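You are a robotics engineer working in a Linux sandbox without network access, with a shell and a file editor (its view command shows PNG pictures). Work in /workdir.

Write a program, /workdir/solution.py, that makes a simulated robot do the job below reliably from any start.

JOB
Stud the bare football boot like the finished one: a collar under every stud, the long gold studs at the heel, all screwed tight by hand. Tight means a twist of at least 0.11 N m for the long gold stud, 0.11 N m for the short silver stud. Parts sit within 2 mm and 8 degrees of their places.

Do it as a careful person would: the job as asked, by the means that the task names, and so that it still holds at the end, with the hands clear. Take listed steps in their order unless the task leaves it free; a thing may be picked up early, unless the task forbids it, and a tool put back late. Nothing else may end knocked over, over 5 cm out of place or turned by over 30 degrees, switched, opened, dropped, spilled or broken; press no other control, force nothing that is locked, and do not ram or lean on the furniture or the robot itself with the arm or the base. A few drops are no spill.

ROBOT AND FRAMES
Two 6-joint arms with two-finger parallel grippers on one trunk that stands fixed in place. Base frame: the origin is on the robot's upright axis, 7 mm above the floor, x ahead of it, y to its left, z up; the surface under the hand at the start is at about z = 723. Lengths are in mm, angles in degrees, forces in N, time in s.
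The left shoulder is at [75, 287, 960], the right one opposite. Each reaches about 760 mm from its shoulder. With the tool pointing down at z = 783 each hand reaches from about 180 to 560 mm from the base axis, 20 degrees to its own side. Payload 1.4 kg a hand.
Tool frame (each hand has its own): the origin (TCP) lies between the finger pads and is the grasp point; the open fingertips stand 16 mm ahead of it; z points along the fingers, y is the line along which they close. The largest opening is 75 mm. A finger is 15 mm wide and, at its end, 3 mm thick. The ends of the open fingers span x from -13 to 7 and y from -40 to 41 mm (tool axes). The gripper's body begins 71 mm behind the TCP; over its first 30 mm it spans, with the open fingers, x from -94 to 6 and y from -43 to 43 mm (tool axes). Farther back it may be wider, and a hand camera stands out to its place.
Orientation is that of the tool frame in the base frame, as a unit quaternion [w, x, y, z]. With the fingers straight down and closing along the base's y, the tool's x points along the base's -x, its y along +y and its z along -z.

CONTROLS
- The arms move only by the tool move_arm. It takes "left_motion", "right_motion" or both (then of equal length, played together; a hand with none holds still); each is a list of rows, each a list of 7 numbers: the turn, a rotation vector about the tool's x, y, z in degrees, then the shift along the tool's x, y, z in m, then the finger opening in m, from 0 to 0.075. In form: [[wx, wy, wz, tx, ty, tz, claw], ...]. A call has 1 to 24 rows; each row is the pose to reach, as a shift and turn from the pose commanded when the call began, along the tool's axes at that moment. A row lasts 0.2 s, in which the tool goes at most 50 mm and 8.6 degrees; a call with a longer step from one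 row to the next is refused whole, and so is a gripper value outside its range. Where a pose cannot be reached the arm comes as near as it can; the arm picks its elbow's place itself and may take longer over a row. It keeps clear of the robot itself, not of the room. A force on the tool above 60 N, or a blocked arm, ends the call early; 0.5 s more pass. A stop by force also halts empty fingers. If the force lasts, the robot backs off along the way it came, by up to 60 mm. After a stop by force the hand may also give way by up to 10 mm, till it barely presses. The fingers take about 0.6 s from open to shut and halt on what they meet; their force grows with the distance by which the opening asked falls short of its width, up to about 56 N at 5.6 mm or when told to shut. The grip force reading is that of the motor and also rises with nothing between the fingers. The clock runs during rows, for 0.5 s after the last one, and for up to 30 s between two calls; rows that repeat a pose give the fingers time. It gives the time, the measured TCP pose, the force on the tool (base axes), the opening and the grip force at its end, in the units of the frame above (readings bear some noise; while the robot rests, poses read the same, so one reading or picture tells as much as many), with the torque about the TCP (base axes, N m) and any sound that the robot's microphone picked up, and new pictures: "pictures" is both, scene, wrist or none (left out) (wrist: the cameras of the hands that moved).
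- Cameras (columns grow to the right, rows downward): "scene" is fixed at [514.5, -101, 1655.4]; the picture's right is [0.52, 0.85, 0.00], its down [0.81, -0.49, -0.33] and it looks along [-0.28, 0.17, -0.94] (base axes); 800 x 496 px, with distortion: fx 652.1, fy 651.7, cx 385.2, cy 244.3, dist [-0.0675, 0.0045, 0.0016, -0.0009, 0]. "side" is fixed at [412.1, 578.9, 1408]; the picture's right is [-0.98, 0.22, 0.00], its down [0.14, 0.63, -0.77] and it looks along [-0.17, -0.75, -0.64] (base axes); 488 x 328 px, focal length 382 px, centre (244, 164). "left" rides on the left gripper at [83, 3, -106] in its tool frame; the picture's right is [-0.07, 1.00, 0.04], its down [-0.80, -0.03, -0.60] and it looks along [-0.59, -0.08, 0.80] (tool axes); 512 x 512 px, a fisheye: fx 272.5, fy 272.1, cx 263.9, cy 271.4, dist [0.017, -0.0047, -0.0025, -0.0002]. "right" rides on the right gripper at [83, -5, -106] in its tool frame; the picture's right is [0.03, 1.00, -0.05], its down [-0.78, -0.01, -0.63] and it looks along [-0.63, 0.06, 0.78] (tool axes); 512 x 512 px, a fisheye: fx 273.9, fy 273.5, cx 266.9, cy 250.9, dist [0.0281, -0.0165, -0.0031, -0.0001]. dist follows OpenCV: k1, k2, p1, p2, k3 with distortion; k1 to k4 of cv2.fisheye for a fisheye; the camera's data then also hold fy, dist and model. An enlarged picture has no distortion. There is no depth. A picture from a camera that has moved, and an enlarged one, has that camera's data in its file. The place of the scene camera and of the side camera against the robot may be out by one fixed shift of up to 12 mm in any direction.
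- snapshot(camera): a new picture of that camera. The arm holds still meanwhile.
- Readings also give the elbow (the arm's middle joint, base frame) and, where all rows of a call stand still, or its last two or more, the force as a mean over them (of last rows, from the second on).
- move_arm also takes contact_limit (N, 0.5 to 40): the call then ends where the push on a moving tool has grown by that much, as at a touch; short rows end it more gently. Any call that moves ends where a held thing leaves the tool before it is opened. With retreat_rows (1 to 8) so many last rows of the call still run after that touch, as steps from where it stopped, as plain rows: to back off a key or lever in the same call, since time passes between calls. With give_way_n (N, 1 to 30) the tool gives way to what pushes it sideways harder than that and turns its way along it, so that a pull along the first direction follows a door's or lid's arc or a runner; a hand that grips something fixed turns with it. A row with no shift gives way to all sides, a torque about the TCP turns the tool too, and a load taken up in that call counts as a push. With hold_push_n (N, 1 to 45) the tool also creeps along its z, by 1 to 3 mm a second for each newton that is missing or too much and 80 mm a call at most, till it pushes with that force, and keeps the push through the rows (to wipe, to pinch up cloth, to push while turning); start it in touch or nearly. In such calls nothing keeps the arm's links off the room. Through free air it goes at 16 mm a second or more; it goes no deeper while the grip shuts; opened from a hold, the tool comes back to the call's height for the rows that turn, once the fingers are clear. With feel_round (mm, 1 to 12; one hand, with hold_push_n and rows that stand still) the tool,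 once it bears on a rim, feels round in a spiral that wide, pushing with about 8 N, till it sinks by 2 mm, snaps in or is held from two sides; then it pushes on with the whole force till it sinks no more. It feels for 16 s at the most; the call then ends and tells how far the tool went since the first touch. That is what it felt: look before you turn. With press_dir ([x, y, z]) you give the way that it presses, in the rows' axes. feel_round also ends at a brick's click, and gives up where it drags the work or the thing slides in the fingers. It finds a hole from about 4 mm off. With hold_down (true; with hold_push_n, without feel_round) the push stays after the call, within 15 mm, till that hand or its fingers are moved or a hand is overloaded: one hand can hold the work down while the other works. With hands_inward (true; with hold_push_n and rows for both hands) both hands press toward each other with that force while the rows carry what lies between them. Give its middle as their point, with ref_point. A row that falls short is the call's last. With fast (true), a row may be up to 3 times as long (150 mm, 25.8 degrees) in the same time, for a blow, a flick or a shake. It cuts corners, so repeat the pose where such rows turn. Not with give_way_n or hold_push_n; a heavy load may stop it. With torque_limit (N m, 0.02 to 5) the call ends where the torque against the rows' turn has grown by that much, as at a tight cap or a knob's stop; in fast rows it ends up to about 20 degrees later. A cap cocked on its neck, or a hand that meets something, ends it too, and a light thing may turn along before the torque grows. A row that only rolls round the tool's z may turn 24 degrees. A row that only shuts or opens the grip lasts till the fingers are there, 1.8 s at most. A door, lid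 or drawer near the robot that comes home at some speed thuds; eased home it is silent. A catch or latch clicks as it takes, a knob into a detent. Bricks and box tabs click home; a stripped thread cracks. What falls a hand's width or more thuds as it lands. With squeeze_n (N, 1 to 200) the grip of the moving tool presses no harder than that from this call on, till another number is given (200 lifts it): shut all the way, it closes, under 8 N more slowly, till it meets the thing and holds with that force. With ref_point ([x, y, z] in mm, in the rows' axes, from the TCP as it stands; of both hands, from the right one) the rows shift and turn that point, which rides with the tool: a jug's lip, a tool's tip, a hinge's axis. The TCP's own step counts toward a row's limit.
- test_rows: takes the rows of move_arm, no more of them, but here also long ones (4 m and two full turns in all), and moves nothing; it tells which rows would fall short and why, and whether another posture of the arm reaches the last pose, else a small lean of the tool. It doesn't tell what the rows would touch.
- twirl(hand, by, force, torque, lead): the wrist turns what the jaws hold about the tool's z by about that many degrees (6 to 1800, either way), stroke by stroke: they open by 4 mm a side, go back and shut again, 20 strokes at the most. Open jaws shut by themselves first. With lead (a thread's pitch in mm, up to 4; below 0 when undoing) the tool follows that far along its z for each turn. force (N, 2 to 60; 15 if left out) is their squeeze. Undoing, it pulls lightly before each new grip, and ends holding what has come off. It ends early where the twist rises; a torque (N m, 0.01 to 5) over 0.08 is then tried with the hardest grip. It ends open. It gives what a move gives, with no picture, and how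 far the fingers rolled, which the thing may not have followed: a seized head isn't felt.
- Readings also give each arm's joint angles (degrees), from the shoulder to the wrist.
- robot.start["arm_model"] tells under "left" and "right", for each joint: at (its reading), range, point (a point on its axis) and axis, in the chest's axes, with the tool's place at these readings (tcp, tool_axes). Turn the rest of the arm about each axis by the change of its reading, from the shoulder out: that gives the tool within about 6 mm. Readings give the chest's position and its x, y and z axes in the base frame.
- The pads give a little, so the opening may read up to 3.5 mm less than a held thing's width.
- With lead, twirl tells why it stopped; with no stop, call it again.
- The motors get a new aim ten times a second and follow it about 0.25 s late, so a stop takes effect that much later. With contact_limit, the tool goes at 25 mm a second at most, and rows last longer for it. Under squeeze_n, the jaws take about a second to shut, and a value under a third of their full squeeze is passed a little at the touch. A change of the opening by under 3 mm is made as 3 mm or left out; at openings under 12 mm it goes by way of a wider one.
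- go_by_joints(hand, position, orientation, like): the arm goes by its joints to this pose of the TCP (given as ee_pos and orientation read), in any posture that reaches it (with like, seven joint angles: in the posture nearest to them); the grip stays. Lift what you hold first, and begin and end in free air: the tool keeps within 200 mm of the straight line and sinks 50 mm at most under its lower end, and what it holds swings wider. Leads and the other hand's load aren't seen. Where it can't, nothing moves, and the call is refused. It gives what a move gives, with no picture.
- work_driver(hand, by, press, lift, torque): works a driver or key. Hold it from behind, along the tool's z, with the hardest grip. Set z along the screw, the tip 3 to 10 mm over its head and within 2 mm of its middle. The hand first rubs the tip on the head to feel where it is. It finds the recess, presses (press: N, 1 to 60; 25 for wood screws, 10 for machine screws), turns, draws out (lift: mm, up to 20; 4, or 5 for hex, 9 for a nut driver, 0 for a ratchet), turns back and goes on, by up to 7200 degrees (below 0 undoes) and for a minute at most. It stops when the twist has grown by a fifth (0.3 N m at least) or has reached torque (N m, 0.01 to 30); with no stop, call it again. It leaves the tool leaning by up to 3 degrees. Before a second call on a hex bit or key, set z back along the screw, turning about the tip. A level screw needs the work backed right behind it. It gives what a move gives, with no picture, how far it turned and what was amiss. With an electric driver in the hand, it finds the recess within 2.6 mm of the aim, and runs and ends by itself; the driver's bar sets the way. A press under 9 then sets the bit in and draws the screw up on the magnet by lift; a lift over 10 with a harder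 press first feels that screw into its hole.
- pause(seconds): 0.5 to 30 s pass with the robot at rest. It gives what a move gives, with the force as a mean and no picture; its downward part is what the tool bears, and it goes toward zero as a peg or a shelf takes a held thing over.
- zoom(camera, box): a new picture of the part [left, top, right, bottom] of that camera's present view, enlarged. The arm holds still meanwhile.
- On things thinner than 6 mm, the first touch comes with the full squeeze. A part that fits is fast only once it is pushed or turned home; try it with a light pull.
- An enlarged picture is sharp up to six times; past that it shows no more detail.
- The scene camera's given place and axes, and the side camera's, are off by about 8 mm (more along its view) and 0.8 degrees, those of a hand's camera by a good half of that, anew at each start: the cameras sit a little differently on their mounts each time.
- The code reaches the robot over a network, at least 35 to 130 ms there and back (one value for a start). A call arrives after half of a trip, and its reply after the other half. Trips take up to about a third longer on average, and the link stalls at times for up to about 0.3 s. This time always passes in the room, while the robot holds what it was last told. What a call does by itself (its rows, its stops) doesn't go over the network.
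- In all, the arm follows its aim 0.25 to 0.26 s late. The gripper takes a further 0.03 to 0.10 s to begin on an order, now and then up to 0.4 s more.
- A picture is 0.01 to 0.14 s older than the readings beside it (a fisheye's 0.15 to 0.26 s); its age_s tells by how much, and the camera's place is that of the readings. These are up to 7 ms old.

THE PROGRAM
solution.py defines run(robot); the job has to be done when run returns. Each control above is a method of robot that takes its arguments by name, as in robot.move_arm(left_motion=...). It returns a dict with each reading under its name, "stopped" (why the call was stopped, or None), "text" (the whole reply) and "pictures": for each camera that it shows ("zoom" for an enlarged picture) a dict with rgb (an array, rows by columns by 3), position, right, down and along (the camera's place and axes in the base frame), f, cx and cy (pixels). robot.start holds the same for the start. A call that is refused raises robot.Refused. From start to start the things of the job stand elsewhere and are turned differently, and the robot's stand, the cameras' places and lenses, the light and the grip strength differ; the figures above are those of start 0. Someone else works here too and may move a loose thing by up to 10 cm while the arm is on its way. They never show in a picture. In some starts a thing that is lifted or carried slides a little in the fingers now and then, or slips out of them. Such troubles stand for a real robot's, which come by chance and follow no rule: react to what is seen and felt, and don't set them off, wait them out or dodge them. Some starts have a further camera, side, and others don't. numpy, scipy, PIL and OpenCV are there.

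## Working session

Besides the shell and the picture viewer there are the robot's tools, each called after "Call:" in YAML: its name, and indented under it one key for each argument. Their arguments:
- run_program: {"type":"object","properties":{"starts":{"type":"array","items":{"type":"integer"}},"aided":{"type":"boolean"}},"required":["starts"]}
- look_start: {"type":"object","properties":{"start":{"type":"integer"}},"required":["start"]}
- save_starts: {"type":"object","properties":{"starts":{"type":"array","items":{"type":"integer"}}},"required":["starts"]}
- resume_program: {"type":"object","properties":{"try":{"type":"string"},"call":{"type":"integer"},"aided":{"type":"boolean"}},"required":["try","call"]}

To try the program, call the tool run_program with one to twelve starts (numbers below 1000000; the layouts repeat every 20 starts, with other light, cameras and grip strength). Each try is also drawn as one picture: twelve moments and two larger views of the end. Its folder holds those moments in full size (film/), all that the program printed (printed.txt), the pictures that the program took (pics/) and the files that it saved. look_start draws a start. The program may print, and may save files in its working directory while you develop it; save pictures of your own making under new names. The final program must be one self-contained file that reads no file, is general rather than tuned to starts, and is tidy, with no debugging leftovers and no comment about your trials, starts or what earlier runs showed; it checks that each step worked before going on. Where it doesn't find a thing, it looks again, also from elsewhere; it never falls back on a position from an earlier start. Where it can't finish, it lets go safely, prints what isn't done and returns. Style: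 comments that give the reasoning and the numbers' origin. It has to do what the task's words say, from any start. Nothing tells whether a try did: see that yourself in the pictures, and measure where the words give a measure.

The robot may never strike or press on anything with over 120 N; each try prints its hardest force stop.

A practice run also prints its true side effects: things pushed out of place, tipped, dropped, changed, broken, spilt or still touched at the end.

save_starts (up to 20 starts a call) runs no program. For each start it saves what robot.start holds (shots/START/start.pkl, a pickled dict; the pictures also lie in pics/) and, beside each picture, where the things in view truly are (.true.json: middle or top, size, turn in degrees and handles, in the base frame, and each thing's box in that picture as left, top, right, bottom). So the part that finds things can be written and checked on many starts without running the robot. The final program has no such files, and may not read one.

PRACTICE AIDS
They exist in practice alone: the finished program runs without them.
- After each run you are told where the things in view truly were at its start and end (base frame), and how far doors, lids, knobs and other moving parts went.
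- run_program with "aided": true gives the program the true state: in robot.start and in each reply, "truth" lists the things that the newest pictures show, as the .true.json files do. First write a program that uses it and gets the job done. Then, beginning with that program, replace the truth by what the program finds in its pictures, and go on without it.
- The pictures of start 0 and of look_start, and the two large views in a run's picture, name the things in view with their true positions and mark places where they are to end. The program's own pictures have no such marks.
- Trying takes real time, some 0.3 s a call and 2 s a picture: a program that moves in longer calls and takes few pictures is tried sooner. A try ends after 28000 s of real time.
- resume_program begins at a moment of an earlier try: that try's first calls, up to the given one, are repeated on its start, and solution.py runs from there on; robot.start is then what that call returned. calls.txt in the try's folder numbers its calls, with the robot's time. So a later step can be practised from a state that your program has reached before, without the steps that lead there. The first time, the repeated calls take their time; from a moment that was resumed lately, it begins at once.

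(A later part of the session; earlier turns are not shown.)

```bash
cd /workdir && cat dev/src/50_* dev/src/60_*
```

```text
# ---------------------------------------------------------------------------------------------
# Moving a soft arm exactly
# ---------------------------------------------------------------------------------------------


class Setback(Exception):
    """A step did not work out; the job looks again and tries anew."""


class Arm:
    """Drives one arm joint by joint, through the poses that move_arm takes.

    A joint sticks till its aim is some way ahead, so every aim leads by that joint's friction.
    When it breaks free it jumps by about half a degree, which is millimetres at the fingers;
    smaller steps are made by kicks that last one row. Both figures are tuned as the arm works.
    """

    PLAY = np.array([0.08, 0.01, 0.0, 0.01, 0.03, 0.02])  # how far a link trails its motor
    STIFFNESS = np.radians([80, 80, 80, 10, 10, 10])  # N m a degree
    KICK_GAIN = np.array([0.45, 0.55, 0.55, 0.4, 0.35, 0.5])  # degrees moved for a degree more of kick
    MARGIN = 4  # degrees kept from the ends of a joint's range, for the lead and the kicks

    def __init__(self, robot, hand, calibration):
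        self.robot, self.hand, self.calibration = robot, hand, calibration
        self.chain = calibration.chains[hand]
        # One row for each way that a joint can go.
        self.friction = np.array([[0.48, 1.25, 1.05, 1.1, 0.85, 0.7]] * 2)
        self.kick = np.array([[0.9, 1.9, 1.7, 1.45, 1.1, 1.0], [0.9, 1.5, 1.3, 1.35, 1.1, 1.0]])
        self.sides = np.ones(6)  # the way that each joint went last
        self.idle_twists = [0.1] * 5  # torques read while a stud turns freely; at first, the wrist's friction
        self.balked = []  # postures in which the robot would not go on
        self.anchor = self.chain.zero
        self.read(robot.start)
        self.aim, self.opening = self.measured, min(self.width, 75)

    def read(self, reply):
        """Joint angles come rounded to 0.1 degrees; the tool's pose sharpens them."""
        w, *vector = reply[self.hand + "_orientation"]
        self.measured = pose(Rotation.from_quat([*vector, w]).as_matrix(), reply[self.hand + "_ee_pos"])
        motors = np.array(reply[self.hand + "_joint angles"])[JOINTS]
        tool, slopes = self.chain.slopes(motors)
        weighted = slopes.T / np.square([0.12, 0.12, 0.12, 0.07, 0.07, 0.07])
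        motors += np.linalg.solve(weighted @ slopes + np.eye(6) / 0.03 ** 2,
                                  weighted @ step_between(tool, self.measured))
        angles = motors - self.PLAY * self.sides
        anchor = np.clip(self.anchor, angles - 0.7, angles + 0.7)  # going to and fro on the spot is no travel
        self.calibration.moved(self.hand, anchor - self.anchor)
        self.angles, self.anchor, self.width, self.reply = angles, anchor, reply[self.hand + "_grip_width"], reply

    @property
    def grip(self):
        return self.calibration.grip(self.hand, self.angles)

    @property
    def gap(self):
        """The opening in the board's millimetres."""
        return self.width / self.calibration.scale

    def fingers(self, detail=0):
        return [Thing(shapes[detail], self.grip @ shift(side * self.gap / 2 * Y)) for side, shapes in FINGERS.items()]

    def solve(self, grips, spare=0):
        """Joint angles for grip frames, with so many degrees to spare; NaN where there are none."""
        angles = self.calibration.solve(self.hand, grips)
        # Near a straight elbow or a folded wrist, small steps of the tool take large ones of the joints.
        low = self.chain.low + self.MARGIN + [0, 0, 24, 0, 12, 0] + spare
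        high = self.chain.high - self.MARGIN - [0, 0, 20, 0, 12, 0] - spare
        return np.where(((angles > low) & (angles < high)).all(-1, keepdims=True), angles, np.nan)

    def slopes(self, point=(0, 0, 0), angles=None):
        """The step, in the board's axes, of a point of the grip frame for a degree of each joint."""
        angles = self.angles if angles is None else angles
        slopes = self.chain.slopes(angles + self.calibration.bend(self.hand, angles), PAD_CORNER + point)[1]
        back = axes_of(self.calibration.on_board(pose()))
        return np.concatenate([back @ slopes[..., :3, :] / self.calibration.scale, back @ slopes[..., 3:, :]], -2)

    def by_side(self, table, sides):
        return np.where(sides > 0, table[1], table[0])

    def resting(self, angles):
        """An aim that moves nothing but keeps each motor against its link, so that it reads true."""
        middle, half = (self.friction[1] - self.friction[0]) / 2, self.friction.mean(0)
        return angles + middle + self.sides * (self.PLAY + 0.25 * half)

    def leading(self, angles):
        """An aim that draws each joint on to its angle, the way that it is going."""
        return angles + self.sides * (self.PLAY + self.by_side(self.friction, self.sides))

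    def pressing(self, force, angles):
        """How far the aims must lie beyond the joints for the grip to bear down with a force."""
        return -force * np.degrees(self.slopes(angles=angles)[..., 2, :]) / 1000 / self.STIFFNESS

    def take_pose(self, tool):
        """Goes to a pose of the base frame. Rows count from the last aim, and this makes it known."""
        x, y, z, w = Rotation.from_matrix(axes_of(tool)).as_quat().tolist()
        reply = self.robot.go_by_joints(hand=self.hand, position=place_of(tool).tolist(), orientation=[w, x, y, z])
        self.read(reply)
        self.aim = self.measured if reply["stopped"] else tool

    def play(self, steps, **options):
        """One call of move_arm, with steps that count from the last aim."""
        rows = np.c_[turn_of(axes_of(steps)), place_of(steps) / 1000, np.full(len(steps), self.opening / 1000)]
        reply = self.robot.move_arm(**{self.hand + "_motion": rows.tolist()}, **options)
        self.read(reply)
        if reply["stopped"] or "out of reach" in reply["text"]:
            #P P('BALK', self.angles, [l for l in reply['text'].split('\n') if not l.startswith(('time','left_','right_','chest'))])
            self.aim = self.measured
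            if not reply["stopped"]:
                self.balked.append(self.angles)
                self.take_pose(self.measured)
            raise Setback(f"the {self.hand} arm did not get to its aim: {reply['stopped'] or 'out of reach'}")
        self.aim = self.aim @ steps[-1]

    def send(self, aims):
        """Plays joint aims, one a row. A step beyond a row's 50 mm or 8.6 degrees is divided."""
        tools = [self.aim]
        for tool in self.chain.forward(np.array(aims)):
            step = step_between(tools[-1], tool)
            parts = int(max(norm(step[:3]) / 48, norm(step[3:]) / 8.3)) + 1
            tools.extend(nudge(tools[-1], np.outer(np.arange(1, parts + 1) / parts, step)))
        for first in range(1, len(tools), 24):
            self.play(inverse(self.aim) @ np.array(tools[first:first + 24]))

    def relax(self):
        self.send([self.resting(self.angles)])

    def set_fingers(self, gap, squeeze=200):
        self.opening = float(np.clip(gap * self.calibration.scale, 0, 75))
        for _ in range(3):
            self.play(pose()[None], squeeze_n=squeeze)
            if abs(self.width - self.opening) < 1.5 or self.reply[self.hand + "_grip_force"] > min(0.7 * squeeze, 30):
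                break

    def follow(self, path, pace=1.0, press=None):
        """Goes through a list of joint angles, easing in and out; at pace 1, with 150 mm a second.
        A move in touch with something names the force, if only 0, with which to press down."""
        corners = np.vstack([self.angles, path])
        fine = np.vstack([corners[:1], *(np.linspace(a, b, 9)[1:] for a, b in zip(corners, corners[1:]))])
        tools = self.chain.forward(fine)
        steps = step_between(tools[:-1], tools[1:])
        rows = np.max([norm(steps[:, :3]) / 30, norm(steps[:, 3:]) / 6, np.abs(np.diff(fine, axis=0)).max(1) / 8], 0)
        clock = np.r_[0, np.cumsum(rows / pace + 1e-9)]
        calls = np.linspace(0, clock[-1], int(clock[-1] / 17) + 2)  # with the easing, 17 rows fill a call
        for begin, end in zip(calls, calls[1:]):
            speeds = np.convolve(np.ones(int(end - begin) + 1), np.ones(3))
            times = begin + (end - begin) * np.r_[0, np.cumsum(speeds)] / speeds.sum()
            angles = np.column_stack([np.interp(times, clock, joint) for joint in fine.T])
            aims = []
            for row in range(1, len(angles)):
                trend = angles[min(row + 1, len(angles) - 1)] - angles[max(row - 2, 0)]
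                self.sides = np.where(np.abs(trend) > 0.04, np.sign(trend), self.sides)
                aims.append(np.where(np.abs(trend) > 0.04, self.leading(angles[row]), self.resting(angles[row])))
            aims = np.array(aims + [aims[-1], self.resting(angles[-1])])
            self.send(aims + self.pressing(press or 0, np.vstack([angles[1:], angles[-1], angles[-1]])))
            if press is None:
                short = np.clip((angles[-1] - self.angles) * self.sides, -0.5, 0.5) * (np.abs(trend) > 0.3)
                self.friction[np.int32(self.sides > 0), range(6)] += 0.2 * short
                self.friction = np.clip(self.friction, 0.2, 2.2)

    def jog(self, step):
        """Moves the joints by a small step; those with none stay stuck where they are."""
        if np.abs(step).max() > 1.8:
            self.follow([self.angles + step], 0.3)
            return
        step = step / max(1, np.abs(step).max() / 0.9)
        size, before, self.sides = np.abs(step), self.angles, np.where(step, np.sign(step), self.sides)
        rest = self.resting(before + step / 2)
        kick = before + self.sides * (self.PLAY + self.by_side(self.kick, self.sides) + size / self.KICK_GAIN)
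        self.send([np.where(size > 0, kick, rest), rest])
        short = np.clip(size - (self.angles - before) * self.sides, -0.3, 0.3)
        stuck = short > 0.75 * size
        self.kick[np.int32(self.sides > 0), range(6)] += (0.4 * short / self.KICK_GAIN + 0.06 * stuck) * (size > 0)
        self.kick = np.clip(self.kick, 0.4, 2.8)

    def best_step(self, error, slopes):
        """The joint step that best removes an error. Each joint that moves adds its own scatter
        (about 0.07 degrees and a quarter of its step), so as few move as will do."""
        best = (np.inf, None)
        noise = (slopes ** 2).sum(0)
        for moving in itertools.product((1, 0), repeat=6):
            used = slopes * moving
            step = np.linalg.solve(used.T @ used + np.diag(0.003 * noise + 1e-6), used.T @ error)
            scatter = np.square([0.12, 0.08, 0.07, 0.07, 0.08, 0.08]) + np.minimum(step ** 2 / 16, 0.04)
            cost = np.square(used @ step - error).sum() + (noise * scatter) @ moving
            if any(moving) and cost < best[0]:
                best = (cost, step)
        return best[1]

    def miss(self, goal, tolerance, axes, rider):
        """How many tolerances a frame that rides on the grip is from its goal, and the joints' effect on that."""
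        weight = np.kron(np.eye(2), axes.T) / np.array(tolerance)[:, None]
        return weight @ step_between(self.grip @ rider, goal), weight @ self.slopes(place_of(rider))

    def settle(self, goal, tolerance, axes=np.eye(3), rider=np.eye(4), tries=14):
        """Jogs till the rider is within the tolerances (along and about the axes) of its goal.
        Gives how many tolerances it is off."""
        for _ in range(tries):
            error, slopes = self.miss(goal, tolerance, axes, rider)
            if np.abs(error).max() <= 1:
                break
            self.jog(self.best_step(error, slopes))
        #P P('    settle', _, self.miss(goal, tolerance, axes, rider)[0] * tolerance)
        return np.abs(self.miss(goal, tolerance, axes, rider)[0]).max()

    def path(self, grips):
        """The joint angles for grip frames that were planned before; they may use up half the margin."""
        angles = self.solve(grips, spare=-self.MARGIN / 2)
        if np.isnan(angles).any():
            raise Setback(f"the {self.hand} arm cannot reach that far")
        return angles

    def glide(self, goal, pace=0.3, press=None):
        """Takes the grip frame straight to a goal."""
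        step = step_between(self.grip, goal)
        parts = int(max(norm(step[:3]) / 10, norm(step[3:]) / 5)) + 1
        self.follow(self.path(nudge(self.grip, np.outer(np.arange(1, parts + 1) / parts, step))), pace, press)


# ---------------------------------------------------------------------------------------------
# Keeping clear of things
# ---------------------------------------------------------------------------------------------


def box(xs, ys, zs, rounding=0.0):
    """An upright obstacle as one row: middle, half sizes, the radius of its upright edges."""
    bounds = np.array([xs, ys, zs], float)
    return np.r_[bounds.mean(1), np.ptp(bounds, axis=1) / 2 - [rounding, rounding, 0], rounding]


def post(point, radius, low, high):
    return np.r_[point[:2], (low + high) / 2, 0, 0, (high - low) / 2, radius]


def distances(points, boxes):
    """From each point to each box; below zero inside."""
    beyond = np.abs(points[..., None, :] - boxes[:, :3]) - boxes[:, 3:6]
    across = (np.hypot(np.maximum(beyond[..., 0], 0), np.maximum(beyond[..., 1], 0))
              + np.minimum(np.maximum(beyond[..., 0], beyond[..., 1]), 0) - boxes[:, 6])
    return (np.hypot(np.maximum(across, 0), np.maximum(beyond[..., 2], 0))
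            + np.minimum(np.maximum(across, beyond[..., 2]), 0))


BOARD = box((-140.5, 140.5), (-309.5, 309.5), (-40, 0), 8)
RACK = box((-95.5, -69.5), (-302, -37), (-40, 12))
TABLE = box((-260, 900), (-900, 900), (-300, TABLE_Z))
BOOT = np.array([box((35, 111), (-165, -17), (66, 146), 34), box((24, 122), (-247, -120), (90, 146), 46),
                 box((37, 109), (-274, -190), (106, 146), 35), *(post(at, 11.5, 140, at[2]) for at in SOCKETS)])
STAND = np.array([box((19, 127), (-216, -28), (-40, 9), 16), post([73, -75], 26, 0, 90)])
TO_FINISHED = np.r_[0, 305.0, np.zeros(5)]
BARE_BOOT = np.vstack([BOOT, STAND, *(post(socket, 4.7, 140, socket[2] + BUSH.top) for socket in SOCKETS)])
FIXTURES = np.vstack([
    TABLE, BOARD, RACK, BOOT + TO_FINISHED, STAND + TO_FINISHED,
    *(post(socket, 9.2, 140, socket[2] + COLLAR.top + GOLD.top) for socket in FINISHED_SOCKETS),
    *(post(peg, 7, 0, 11) for peg in PEGS),
    box((-2000, 2000), (-1200, -590), (-900, 2000)),  # the wall beside the table
    box((190, 900), (-900, 900), (300, 2000))])  # the cabinet over it
# In the base frame: the zones round the shoulder plate, its pole and the arms' feet that the robot keeps out of.
TRUNK = np.array([box((-300, 177), (-460, 460), (0, 872)), box((-300, 60), (-90, 90), (0, 2000)),
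                  post([60, 300], 100, 0, 960), post([60, -300], 100, 0, 960)])


def hand_balls(gap):
    """Balls that cover the hand, in the grip frame: rows of x, y, z and radius."""
    balls = []
    # A finger's sections: how far back, its two edges and its thickness there.
    for z, near, far, thick in ((0, 0, -13.5, 3), (-6, 0.8, -19, 4), (-14, 1.8, -26, 5), (-24, 3, -35, 6),
                                (-37, 5, -47, 8), (-52, 9, -62, 14), (-61, 9, -78, 16), (-68, 9, -97, 18)):
        for x in np.linspace(near, far, int((near - far) / (5 - z / 4)) + 2):
            balls += [(x, side * (gap / 2 + y), z, 0) for side in (1, -1) for y in (0, thick)]
    balls += [(x, y, -100, 18) for x in (-87, -62, -37, -12) for y in (-36, -12, 12, 36)]  # the body
    balls += [(-50, 0, z, 34) for z in (-135, -165, -195)]  # its motor
    balls += [(x, 0, -133, 8) for x in range(0, 80, 12)] + [(87, 0, -133, 17)]  # the camera on its stalk
    balls = np.array(balls, float)
    balls[:, 3] += 0.025 * norm(balls[:, :3])  # the hand may lean by a degree and a half
    return balls


class Space:
    """The room that one arm has among the fixtures, the loose things and the other arm."""

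    TRAVEL_ROOM = 16  # a moving arm strays up to 10 mm from its path
    SLOW_ROOM = 8  # and half of that as it eases in and out
    LEAST_ROOM = 1.5  # guided by its camera, the hand is good to a millimetre

    def __init__(self, arm, gap, held, things, other, posture):
        self.arm, self.calibration = arm, arm.calibration
        boxes = [FIXTURES, np.c_[carry(self.calibration.boot(), BARE_BOOT[:, :3]), BARE_BOOT[:, 3:]]]
        for thing in things:
            for solid in thing.shape.solids:
                corners = carry(thing.frame, solid.ends.reshape(-1, 3))
                low, high = corners.min(0), corners.max(0)
                boxes.append(post((low + high) / 2, norm((corners - (low + high) / 2)[:, :2]).max(), low[2], high[2]))
        self.boxes = np.vstack(boxes).astype(np.float32)
        self.hand = hand_balls(gap * self.calibration.scale) / self.calibration.scale
        if held:
            self.hand = np.vstack([self.hand, *([*carry(held.frame, z * Z), 3] for z in (held.shape.bottom + 3, 3))])
        outer, grip = hand_balls(other.width)[::4] / self.calibration.scale, self.calibration.grip(other.hand, posture)
        self.other = np.vstack([self.arm_balls(other, posture), np.c_[carry(grip, outer[:, :3]), outer[:, 3] + 25]])

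    def arm_balls(self, arm, angles):
        """Balls along the upper arm, the forearm and the wrist."""
        _, points, _ = arm.chain.links(angles + self.calibration.bend(arm.hand, angles))
        joints = carry(self.calibration.on_board(pose()), points / self.calibration.scale)
        shares = [(1, 0), (1, 0.3), (1, 0.6), (2, 0), (2, 0.25), (2, 0.5), (2, 0.75), (3, 0), (4, 0), (5, 0)]
        middles = np.stack([joints[..., k, :] * (1 - part) + joints[..., min(k + 1, 5), :] * part
                            for k, part in shares], -2)
        return np.concatenate([middles, np.full(middles.shape[:-1] + (1,), 52.0)], -1)

    @staticmethod
    def room_among(points, radii, boxes):
        room = np.full(len(points), 60.0)
        low, high = points.min(1) - radii.max(), points.max(1) + radii.max()
        for row in boxes:
            half = row[3:6] + [row[6], row[6], 0]
            near = np.maximum(low - row[:3] - half, row[:3] - half - high).max(1) < room
            if near.any():
                room[near] = np.minimum(room[near], (distances(points[near], row[None])[..., 0] - radii).min(1))
        return room

    def hand_room(self, grips):
        """The gap between the hand and the nearest thing, for each of the grip frames."""
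        # The fingertips are meant to come down to the floor, so they count as 3 mm higher.
        points = carry(grips, self.hand[:, :3]) + np.outer(np.interp(self.hand[:, 2], [-14, 0], [0, 3]), Z)
        return self.room_among(np.float32(points), np.float32(self.hand[:, 3]), self.boxes)

    def room(self, angles):
        """The gap between the whole arm and the nearest thing, for each row of joint angles."""
        room, real = np.full(len(angles), -np.inf), np.isfinite(angles[:, 0])
        if real.any():
            grips, limbs = self.calibration.grip(self.arm.hand, angles[real]), self.arm_balls(self.arm, angles[real])
            coarse = self.hand[(self.hand[:, 3] > 8) | (self.hand[:, 2] == 0)]
            points = np.concatenate([limbs[..., :3], carry(grips, coarse[:, :3])], 1)
            radii = np.r_[limbs[0, :, 3], coarse[:, 3]]
            counted = np.r_[limbs[0, :, 3], coarse[:, 3] * (coarse[:, 0] < 0)]  # the robot takes the camera for a point
            on_base = carry(self.calibration.on_base(pose()), points * self.calibration.scale)
            to_other = norm(points[:, :, None] - self.other[:, :3]) - radii[:, None] - self.other[:, 3]
            to_own = norm(points[:, 8:, None] - points[:, None, :3]) - radii[8:, None] - 72  # hand to upper arm
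            room[real] = np.min([self.hand_room(grips), self.room_among(limbs[..., :3], limbs[0, :, 3], self.boxes),
                                 self.room_among(on_base[:, 5:], counted[5:], TRUNK),
                                 to_other.min((1, 2)) - 15, to_own.min((1, 2))], 0)
        return room

    def passable(self, start, goal, needed):
        count = int(np.abs(goal - start) @ [9, 9, 7, 4, 4, 2] / 14) + 2  # mm a degree, so a test each 14 mm at most
        return self.room(np.linspace(start, goal, count)).min() >= needed

    def route(self, goal, random):
        """Joint angles to go through to the goal: straight if that is clear, else by way of two
        random trees that grow from both ends till they meet."""
        start = self.arm.angles
        needed = min(self.TRAVEL_ROOM, self.room(np.array([start, goal])).min() - 1)
        if self.passable(start, goal, needed):
            return [goal]
        trees = [[[start]], [[goal]]]
        for attempt in range(1500):
            grown, facing = trees[attempt % 2], trees[1 - attempt % 2]
            guess = start + (goal - start) * random.random() + random.normal([0, -12, -5, 0, 0, 0], 10 + attempt / 20)
            guess = np.clip(guess, self.arm.chain.low + [6, 6, 30, 6, 20, 6], self.arm.chain.high - [6, 6, 25, 6, 20, 6])
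            branch = min(grown, key=lambda path: norm(path[-1] - guess))
            guess = branch[-1] + (guess - branch[-1]) * min(1, 35 / norm(guess - branch[-1]))
            if not self.passable(branch[-1], guess, needed):
                continue
            grown.append(branch + [guess])
            partner = min(facing, key=lambda path: norm(path[-1] - guess))
            if self.passable(guess, partner[-1], needed):
                path = (grown[-1] + partner[::-1])[::-1 if attempt % 2 else 1]
                for k in range(len(path) - 2, 0, -1):
                    if self.passable(path[k - 1], path[k + 1], needed):
                        del path[k]
                return path[1:]
        raise Setback(f"no clear way was found for the {self.arm.hand} arm")

    def way_out(self, grips):
        """For each grip frame, the best short straight shift that gets the hand into the open, and
        the room that it has there."""
        best, shifts = np.full(len(grips), -np.inf), np.tile(20 * Z, (len(grips), 1))
        tight = np.minimum(self.hand_room(grips), 3) - 0.5
        for back, out in ((0, 0), (1, 0), (0, 1), (0, 2.5)):
            open_ = np.nonzero(best < self.TRAVEL_ROOM)[0]
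            way = 36 * unit(Z - back * grips[open_, :3, 2] - out * X)
            room = self.room(self.arm.solve(shift(way) @ grips[open_]))
            for share in (0.15, 0.5):
                room[self.hand_room(shift(share * way) @ grips[open_]) < tight[open_] + 4 * share] = -np.inf
            better = room > best[open_]
            best[open_[better]], shifts[open_[better]] = room[better], way[better]
            if (best >= self.TRAVEL_ROOM).all():
                break
        return shifts, best

    def access(self, grips, spare=2):
        """The room at each grip frame that the arm can get to from the open; 0 for the others."""
        angles, free = np.full((len(grips), 6), np.nan), self.hand_room(grips) > self.LEAST_ROOM
        if free.any():
            angles[free] = self.arm.solve(grips[free], spare)
        room = self.room(angles)
        free = room > self.LEAST_ROOM
        for posture in self.arm.balked:
            free &= np.abs(angles - posture).max(1) > 6
        if free.any():
            free[free] = self.way_out(grips[free])[1] > self.SLOW_ROOM
        return np.where(free, room, 0)
```

```bash
cd /workdir && cat dev/src/65_* dev/src/70_* dev/src/75_*
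```

```text
# ---------------------------------------------------------------------------------------------
# Recognising loose parts
# ---------------------------------------------------------------------------------------------

# What a part can lie on, from the top down.
FLOORS = np.vstack([BOOT[:3], BOOT[:3] + TO_FINISHED, RACK, STAND[0], STAND[0] + TO_FINISHED, BOARD, TABLE])
SEEN = 10  # mm of evidence; a whole part in plain view gives 20 to 70


def floor_hit(eye, ray, height):
    """Where a line of sight first comes so low over a floor."""
    hits = eye + np.outer(FLOORS[:, 2] + FLOORS[:, 5] + height - eye[2], ray / min(ray[2], -1e-3))
    real = (distances(hits, FLOORS).diagonal() < height + 0.2) & ((hits - eye) @ ray > 0)
    return hits[np.r_[real[:-1], True].argmax()]


def resting(shape, rotation, eye, ray):
    """The part so turned, with its waist on a line of sight, on the floor, peg or rack that is there."""
    part = Thing(shape, pose(rotation))
    waist = floor_hit(eye, ray, part.waist[2] - part.corners[:, 2].min())
    seats = (PEGS if shape is COLLAR else RACK_HOLES) + part.waist
    seated = eye + ray * (seats[0, 2] - eye[2]) / ray[2]
    if part.axis[2] > 0.9 and norm(seats - seated).min() < 3:
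        waist = seated
    return Thing(shape, pose(rotation, waist - part.waist))


def has_its_colour(picture, part):
    """Whether most of the part shows, in its own colour. Red against blue is about 1 for silver, 2 for
    the wooden rack, 3 for a collar and over 5 for gold, which may mirror so much wood that green does
    not tell it from a collar."""
    angles, heights = grid(np.arange(0, 360, 30), np.linspace(1, part.shape.top - 1, 7))
    inside = carry(part.frame, about(Z, angles) @ X * (6.5 if part.shape is COLLAR else 4) + np.outer(heights, Z))
    shown = picture.shows(inside, part)
    if shown.mean() < 0.45:
        return False
    red, green, blue = np.median(picture.colours(picture.pixels(inside[shown])), axis=0) + 4
    if part.shape is COLLAR:
        return red > 1.4 * green and green < 3.4 * blue
    return red > 3.3 * blue and green > 2.3 * blue if part.shape is GOLD else red < 1.7 * blue


def recognise(picture, shape, point, radius):
    """The part that best explains the picture, resting in any way within radius mm of a point, and
    the evidence for it."""
    eye = place_of(picture.frame)
    ray = unit(point - eye)
    spins = [0] if shape is COLLAR else [0, 12, 24, 36, 48]
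    best = (Thing(shape, shift(point)), 0.0)
    # By the edge of the board or of the boot's stand, either end of a stud may lie up on that step.
    by_step = shape is not COLLAR and np.abs(distances(np.r_[point[:2], -20], np.array([BOARD, STAND[0]]))).min() < 19
    lying = itertools.product((90, 110, 67) if by_step else [90], np.arange(0, 360, 7.5).reshape(6, -1))
    for lean, yaws in ((0, spins), (180, spins), *lying):
        guesses = [resting(shape, about(Z, yaw) @ about(Y, lean), eye, ray) for yaw in yaws]
        _, guess, moved = picture.best_match(guesses, radius)
        guess = resting(shape, axes_of(guess.frame), eye, picture.rays(picture.pixels(guess.waist) + moved)[0])
        if has_its_colour(picture, guess):
            part = picture.fit(guess, [1, 1, 0.1, 0.5, 0.5, 5])
            best = max(best, (part, picture.evidence(part) * (0.85 if lean % 90 else 1)), key=lambda pair: pair[1])
    return best


# ---------------------------------------------------------------------------------------------
# The bench: both arms, the cameras and what is known of the things
# ---------------------------------------------------------------------------------------------

FOLDED = np.array([0.0, -28, 110, 68, 90, 0])  # the hand drawn in, 15 cm above the boots
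STUDS = [GOLD, SILVER, SILVER] * 2  # for each socket: the first of either row is at the heel
FINISHED_STUDS = [Thing(shape, shift(at + COLLAR.top * Z)) for shape, at in zip(STUDS, FINISHED_SOCKETS)]
SCREENS = [*(Thing(Shape("boot", [block((45, 101), (-250, -35), (112, 143))]), shift(y * Y)) for y in (0, 305)),
           Thing(Shape("rack", [block((-95, -70), (-301, -38), (0, 11))]), pose()), *FINISHED_STUDS]
STOCK = [Thing(COLLAR, shift(at)) for at in PEGS]
SEATED_COLLARS = [Thing(COLLAR, shift(at - SINK * Z)) for at in SOCKETS]
FINGER_ROOTS = Shape("finger", [block((-60, 3), (-60, 60), (-40, -17))])


def attitude(yaw, tilt):
    """The hand's axes: heading that way on the board, with the fingers swung forward from straight
    down by the tilt. Its camera then looks level at a tilt of 52 degrees, and straight down at -38."""
    return about(Z, yaw) @ about(Y, 180 - np.asarray(tilt))


def level_axes(grip):
    """Ahead, to the left and up, for a hand whose fingers close level."""
    side = unit(grip[:3, 1] * [1, 1, 0])
    return np.c_[np.cross(side, Z), side, Z]


class Bench:
    def __init__(self, robot):
        self.robot, self.random = robot, np.random.default_rng(0)
        self.calibration = Calibration(robot.start)
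        self.arms = {hand: Arm(robot, hand, self.calibration) for hand in HANDS}
        self.lenses = {name: Picture(robot.start["pictures"][name]) for name in (*HANDS, "scene")}
        self.fixed_marks = ([Thing(COLLAR, shift(at)) for at in FINISHED_SOCKETS]
                            + [Thing(BUSH, shift(at)) for at in SOCKETS]
                            + [Thing(RACK_HOLE, shift(at)) for at in RACK_HOLES])
        self.loose = list(STOCK)  # as last seen
        self.fitted = {}  # by socket and shape
        self.twists = {}  # by socket, for the studs that are tight
        self.misses = []  # grip frames at which taking a part did not work out
        self.held = None  # the part in the working hand, in its grip frame
        self.working, self.surveyed = None, []

    @property
    def things(self):
        return self.loose + list(self.fitted.values())

    @property
    def carried(self):
        """The held part, in the board's frame."""
        return Thing(self.held.shape, self.working.grip @ self.held.frame)

    # Looking

    def angles_of(self, name):
        return self.arms[name].angles if name in HANDS else None

    def lens(self, name):
        """The camera's whole view as it stands now, to tell where things will show."""
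        self.lenses[name].frame = self.calibration.camera(name, self.angles_of(name))
        return self.lenses[name]

    def picture(self, name, point=None, radius=0):
        """A new picture: the whole view, or one enlarged to so many millimetres round a point."""
        lens = self.lens(name)
        if point is None:
            picture = Picture(self.robot.snapshot(camera=name)["pictures"][name])
        else:
            half = lens.size * np.clip(radius * lens.grain(point) / lens.size[1], 1 / 12, 0.4)
            middle = np.clip(lens.pixels(point), half, lens.size - half)
            window = np.rint(np.r_[middle - half, middle + half]).astype(int).tolist()
            picture = Picture(self.robot.zoom(camera=name, box=window)["pictures"]["zoom"])
        picture.frame = lens.frame
        picture.screens = (SCREENS + self.things + ([self.carried] if self.held else [])
                           + [finger for arm in self.arms.values() for finger in arm.fingers()])
        return picture

    def marks(self):
        """The things whose places are known: those of the board itself, and collars on pegs and bushes."""
        return (self.fixed_marks + [part for part in self.loose if part in STOCK]
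                + [part for part in self.fitted.values() if part.shape is COLLAR])

    def orange_marks(self):
        return np.array([mark.middle for mark in self.marks() if mark.shape is COLLAR])

    def take_bearings(self, name, picture):
        """Corrects the calibration by the known marks in a picture; gives how many were seen."""
        angles, seen = self.angles_of(name), []
        for mark in self.marks():
            if (np.abs(picture.pixels(mark.middle) / picture.size - 0.5) < 0.5).all():
                pixel = picture.sight(mark, min(8, 1.5 + 3 * self.calibration.doubt(name, angles, mark.middle)))
                if pixel is not None:
                    seen.append((mark.middle, pixel, 0.07 if mark in self.fixed_marks else 0.15))
        if seen:
            points, pixels, errors = map(np.array, zip(*seen))
            errors = np.hypot(0.2, errors * picture.grain(points))
            self.calibration.learn_marks(name, angles, picture, points, pixels, errors)
        return len(seen)

    def look(self, point):
        """Takes the working hand's bearings and gives its close view of a point."""
        hand = self.working.hand
        #P g = self.working.grip
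        self.calibration.loosen_board(0.1)
        picture = self.picture(hand)
        expected = picture.shows(np.array([mark.middle for mark in self.marks()]) + 5 * Z).sum()
        seen = self.take_bearings(hand, picture)
        if seen < (expected - 3) / 4:
            raise Setback("the board is not where it was")
        picture = self.picture(hand, point)
        self.take_bearings(hand, picture)
        #P P('    look', seen, 'of', expected, step_between(g, self.working.grip))
        return picture

    def find_board(self, name):
        picture = self.picture(name)
        return (self.calibration.find_board(name, self.angles_of(name), picture, self.orange_marks())
                and self.take_bearings(name, picture) >= 6)

    # Getting about

    def other(self, arm):
        return self.arms["left" if arm.hand == "right" else "right"]

    def space(self, arm, gap=None, ignoring=()):
        things = [thing for thing in self.things if thing not in ignoring]
        held = self.held if arm is self.working and self.held not in ignoring else None
        other = self.other(arm)
        posture = FOLDED if other is self.working else other.angles  # it will have made way
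        return Space(arm, gap or arm.gap, held, things, other, posture)

    def withdraw(self, arm):
        """Gets the hand slowly out of a tight place, past whatever stands between its fingers."""
        if self.space(arm).hand_room(arm.grip[None])[0] < Space.SLOW_ROOM:
            between = [thing for thing in self.things if norm(thing.waist - place_of(arm.grip)) < 12]
            goal = shift(self.space(arm, ignoring=between).way_out(arm.grip[None])[0][0]) @ arm.grip
            if np.isfinite(arm.solve(goal, spare=-1)).all():
                arm.glide(goal, 0.25)

    def travel(self, arm, angles, gap=None):
        """Goes to a posture, opening or closing the fingers to a gap on the way."""
        self.withdraw(arm)
        if gap:
            arm.opening = gap * self.calibration.scale
        arm.follow(self.space(arm, max(gap or 0, arm.gap)).route(angles, self.random))

    def approach(self, grip, ignoring, gap=None):
        """Takes the working hand to the open place from which it can get to a grip frame."""
        way = self.space(self.working, gap, ignoring).way_out(grip[None])[0][0]
        self.travel(self.working, self.working.path(shift(way) @ grip), gap)

    def park(self, arm):
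        """Folds the arm and swings it outward, as far as the wall leaves room."""
        places = FOLDED + np.outer([-50, -35, -20, -10, 0], np.eye(6)[0])
        place = places[np.minimum(self.space(arm).room(places), 25).argmax()]
        if np.abs(place - arm.angles).max() > 3:
            self.travel(arm, place)

    def take_up(self, arm):
        """Makes this the arm that works; the other one keeps out of its way."""
        if self.working is not arm:
            self.park(self.other(arm))
            self.working = arm
        if arm not in self.surveyed:
            self.survey(arm)

    def shoulder(self, arm):
        return place_of(self.calibration.on_board(shift(arm.chain.points[0])))

    def heading(self, arm, points):
        """The direction from the arm's shoulder to the points, as a yaw."""
        return yaw_of(points - self.shoulder(arm))

    def begin(self):
        """Draws both hands out of the scene camera's view and finds the board."""
        for arm in self.arms.values():
            if arm.measured[2, 3] < 980:  # beside the boots: straight up first
                arm.follow([arm.chain.solve(shift([-15, 0, 80]) @ arm.measured)], 0.6)
            arm.take_pose(arm.chain.forward(FOLDED))
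        for arm in self.arms.values():
            arm.send([FOLDED] * 3)
        self.locate_board()

    def locate_board(self):
        """Finds the board from above, or else with a hand that looks round from high over the boots."""
        if self.find_board("scene"):
            return
        for swing, arm in itertools.product((20, 35, 0), self.arms.values()):
            arm.follow([FOLDED, FOLDED + [swing, 22, -18, 12, 0, 0]])
            found = self.find_board(arm.hand)
            arm.follow([FOLDED])
            if found:
                return
        raise Setback("the board with the boots was not found")

    def survey(self, arm):
        """Calibrates an arm: looks at the board from the postures that it is least sure of."""
        places = self.random.uniform([-220, -300, 190], [60, 250, 300], (1500, 3))
        yaws = self.heading(arm, places) + self.random.uniform(-85, 85, len(places))
        grips = pose(attitude(yaws, self.random.uniform(-30, 45, len(places))), places)
        views = fingers = 0
        self.calibration.begin_survey()
        for attempt in range(16):
            postures = arm.solve(grips, spare=4)
            postures = postures[self.space(arm).room(postures) > (40 if views < 2 else 25)]
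            cameras = self.calibration.camera(arm.hand, postures)
            in_view = (unit(carry(inverse(cameras), self.orange_marks())) @ unit(np.array([0, -0.2, 1])) > 0.74).sum(1)
            postures = postures[in_view >= min(10, np.sort(in_view)[-20:][0])]
            postures = self.random.permutation(postures)[:25]
            ahead = carry(self.calibration.grip(arm.hand, postures), 60 * Z)
            doubts = [self.calibration.doubt(arm.hand, *view) for view in zip(postures, ahead)]
            self.travel(arm, postures[np.argmax(doubts)], (64, 22)[attempt % 2])
            if max(doubts) > 2.5:
                views += self.find_board(arm.hand)
            else:
                views += self.take_bearings(arm.hand, self.picture(arm.hand)) >= 6
            if fingers < 4:
                fingers += self.see_fingertips(arm)
            if views >= 8 and fingers >= 4:
                self.surveyed.append(arm)
                self.calibration.end_survey(arm.hand)
                #P P('SURVEY', arm.hand, attempt, 'scale', self.calibration.scale * 100, 'board', self.calibration.get('board'), 'eye', self.calibration.get(arm.hand), 'fr', arm.friction.mean(0))
                return
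        raise Setback(f"the {arm.hand} hand's camera did not make out the board and its fingertips")

    def see_fingertips(self, arm):
        """Measures where the hand's camera sits against its fingertips."""
        picture = self.picture(arm.hand, carry(arm.grip, -6 * Z), arm.gap / 2 + 18)
        picture.screens = [Thing(FINGER_ROOTS, arm.grip)]
        tips = arm.fingers(detail=1)
        corners = np.array([place_of(tip.frame) for tip in tips])
        seen = [picture.sight(tip, 12) for tip in tips]
        if any(pixel is None for pixel in seen):
            return False
        moves = np.array([pixel - picture.pixels(tip.middle) for pixel, tip in zip(seen, tips)])
        points = np.outer(list(FINGERS), Y) * arm.width / 2
        self.calibration.learn_fingers(arm.hand, picture, points, picture.pixels(corners) + moves)
        return True


# ---------------------------------------------------------------------------------------------
# Searching the bench for the loose parts
# ---------------------------------------------------------------------------------------------

NEEDED = {COLLAR: 6, GOLD: 2, SILVER: 4}


def lacking(bench):
    """The kinds of which some part is not accounted for."""
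    shapes = [part.shape for part in bench.things + [bench.held] if part]
    return [shape for shape, count in NEEDED.items() if shapes.count(shape) < count]


def scan(bench, name):
    """Looks closely at each small unknown thing that a camera sees, and takes the likeliest for
    the parts that are lacking."""
    whole = bench.picture(name)
    bench.take_bearings(name, whole)
    eye, views, finds = place_of(whole.frame), [], []
    known = np.array([thing.middle for thing in bench.things + FINISHED_STUDS] + [*SOCKETS, *FINISHED_SOCKETS])
    for pixel in whole.corner_spots(0.7 if name == "scene" else 1.3)[:150]:
        ray = whole.rays(pixel)[0]
        point = floor_hit(eye, ray, 6)
        if not (-225 < point[0] < 230 and -480 < point[1] < 400 and ray @ whole.frame[:3, 2] > 0.7
                and whole.grain(point) > 0.55 and whole.shows(point[None])[0]
                and norm(np.cross(known - eye, ray)).min() > 12):
            continue
        around = point + 20 * np.array([X, -X, Y, -Y])
        view = next((view for view in views if view.holds(around).all()), None)
        if view is None:
            view = bench.picture(name, point, 35)
            views.append(view)
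        finds += [recognise(view, shape, point, 14) for shape in lacking(bench)]
    for part, evidence in sorted(finds, key=lambda find: -find[1]):
        apart = all(norm(np.cross(thing.waist - eye, unit(part.waist - eye))) > 11 for thing in bench.things)
        if evidence > SEEN and apart and part.shape in lacking(bench):
            bench.loose.append(part)
            #P P('  found', name, part.shape.name, part.waist, part.axis, evidence)


def search_from_above(bench):
    """Finds the board and the loose parts anew with the scene camera."""
    for arm in bench.arms.values():
        bench.park(arm)
    bench.calibration.loosen_board(1)
    if bench.take_bearings("scene", bench.picture("scene")) < 5:
        bench.locate_board()
    bench.loose = []
    view = bench.picture("scene", PEGS.mean(0), 80)
    for collar in STOCK:
        part, evidence = recognise(view, COLLAR, collar.waist, 2)
        if evidence > SEEN and norm(view.pixels(part.waist) - view.pixels(collar.waist)) < 2.5 * view.grain(part.waist):
            bench.loose.append(collar)
    scan(bench, "scene")


def search_by_hand(bench, shape):
    """Takes a hand's camera round the boots, which hide some of the board from above, till it finds
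    a part of that kind."""
    for x, y in ((40, -280), (10, -150), (30, -10), (-140, -280), (-140, -80), (0, 130), (60, -390), (-140, 150)):
        point = np.array([x, y, 0.0])
        arm = min(bench.arms.values(), key=lambda arm: norm(bench.shoulder(arm) - point) - 250 * (arm in bench.surveyed))
        bench.take_up(arm)
        places = point + bench.random.uniform([-160, -140, 50], [40, 140, 220], (800, 3))
        yaws, tilts = bench.random.uniform([-90, -30], [90, 40], (800, 2)).T
        postures = arm.solve(pose(attitude(yaws, tilts), places), spare=4)
        postures = postures[bench.space(arm).room(postures) > 25]
        if len(postures):
            # The point should show just beyond the fingertips, and from not too far.
            seen = carry(inverse(bench.calibration.camera(arm.hand, postures)), point)
            bench.travel(arm, postures[(unit(seen) @ unit(np.array([0, -0.35, 1])) - norm(seen) / 3000).argmax()])
            scan(bench, arm.hand)
        if any(part.shape is shape for part in bench.loose):
            return
```

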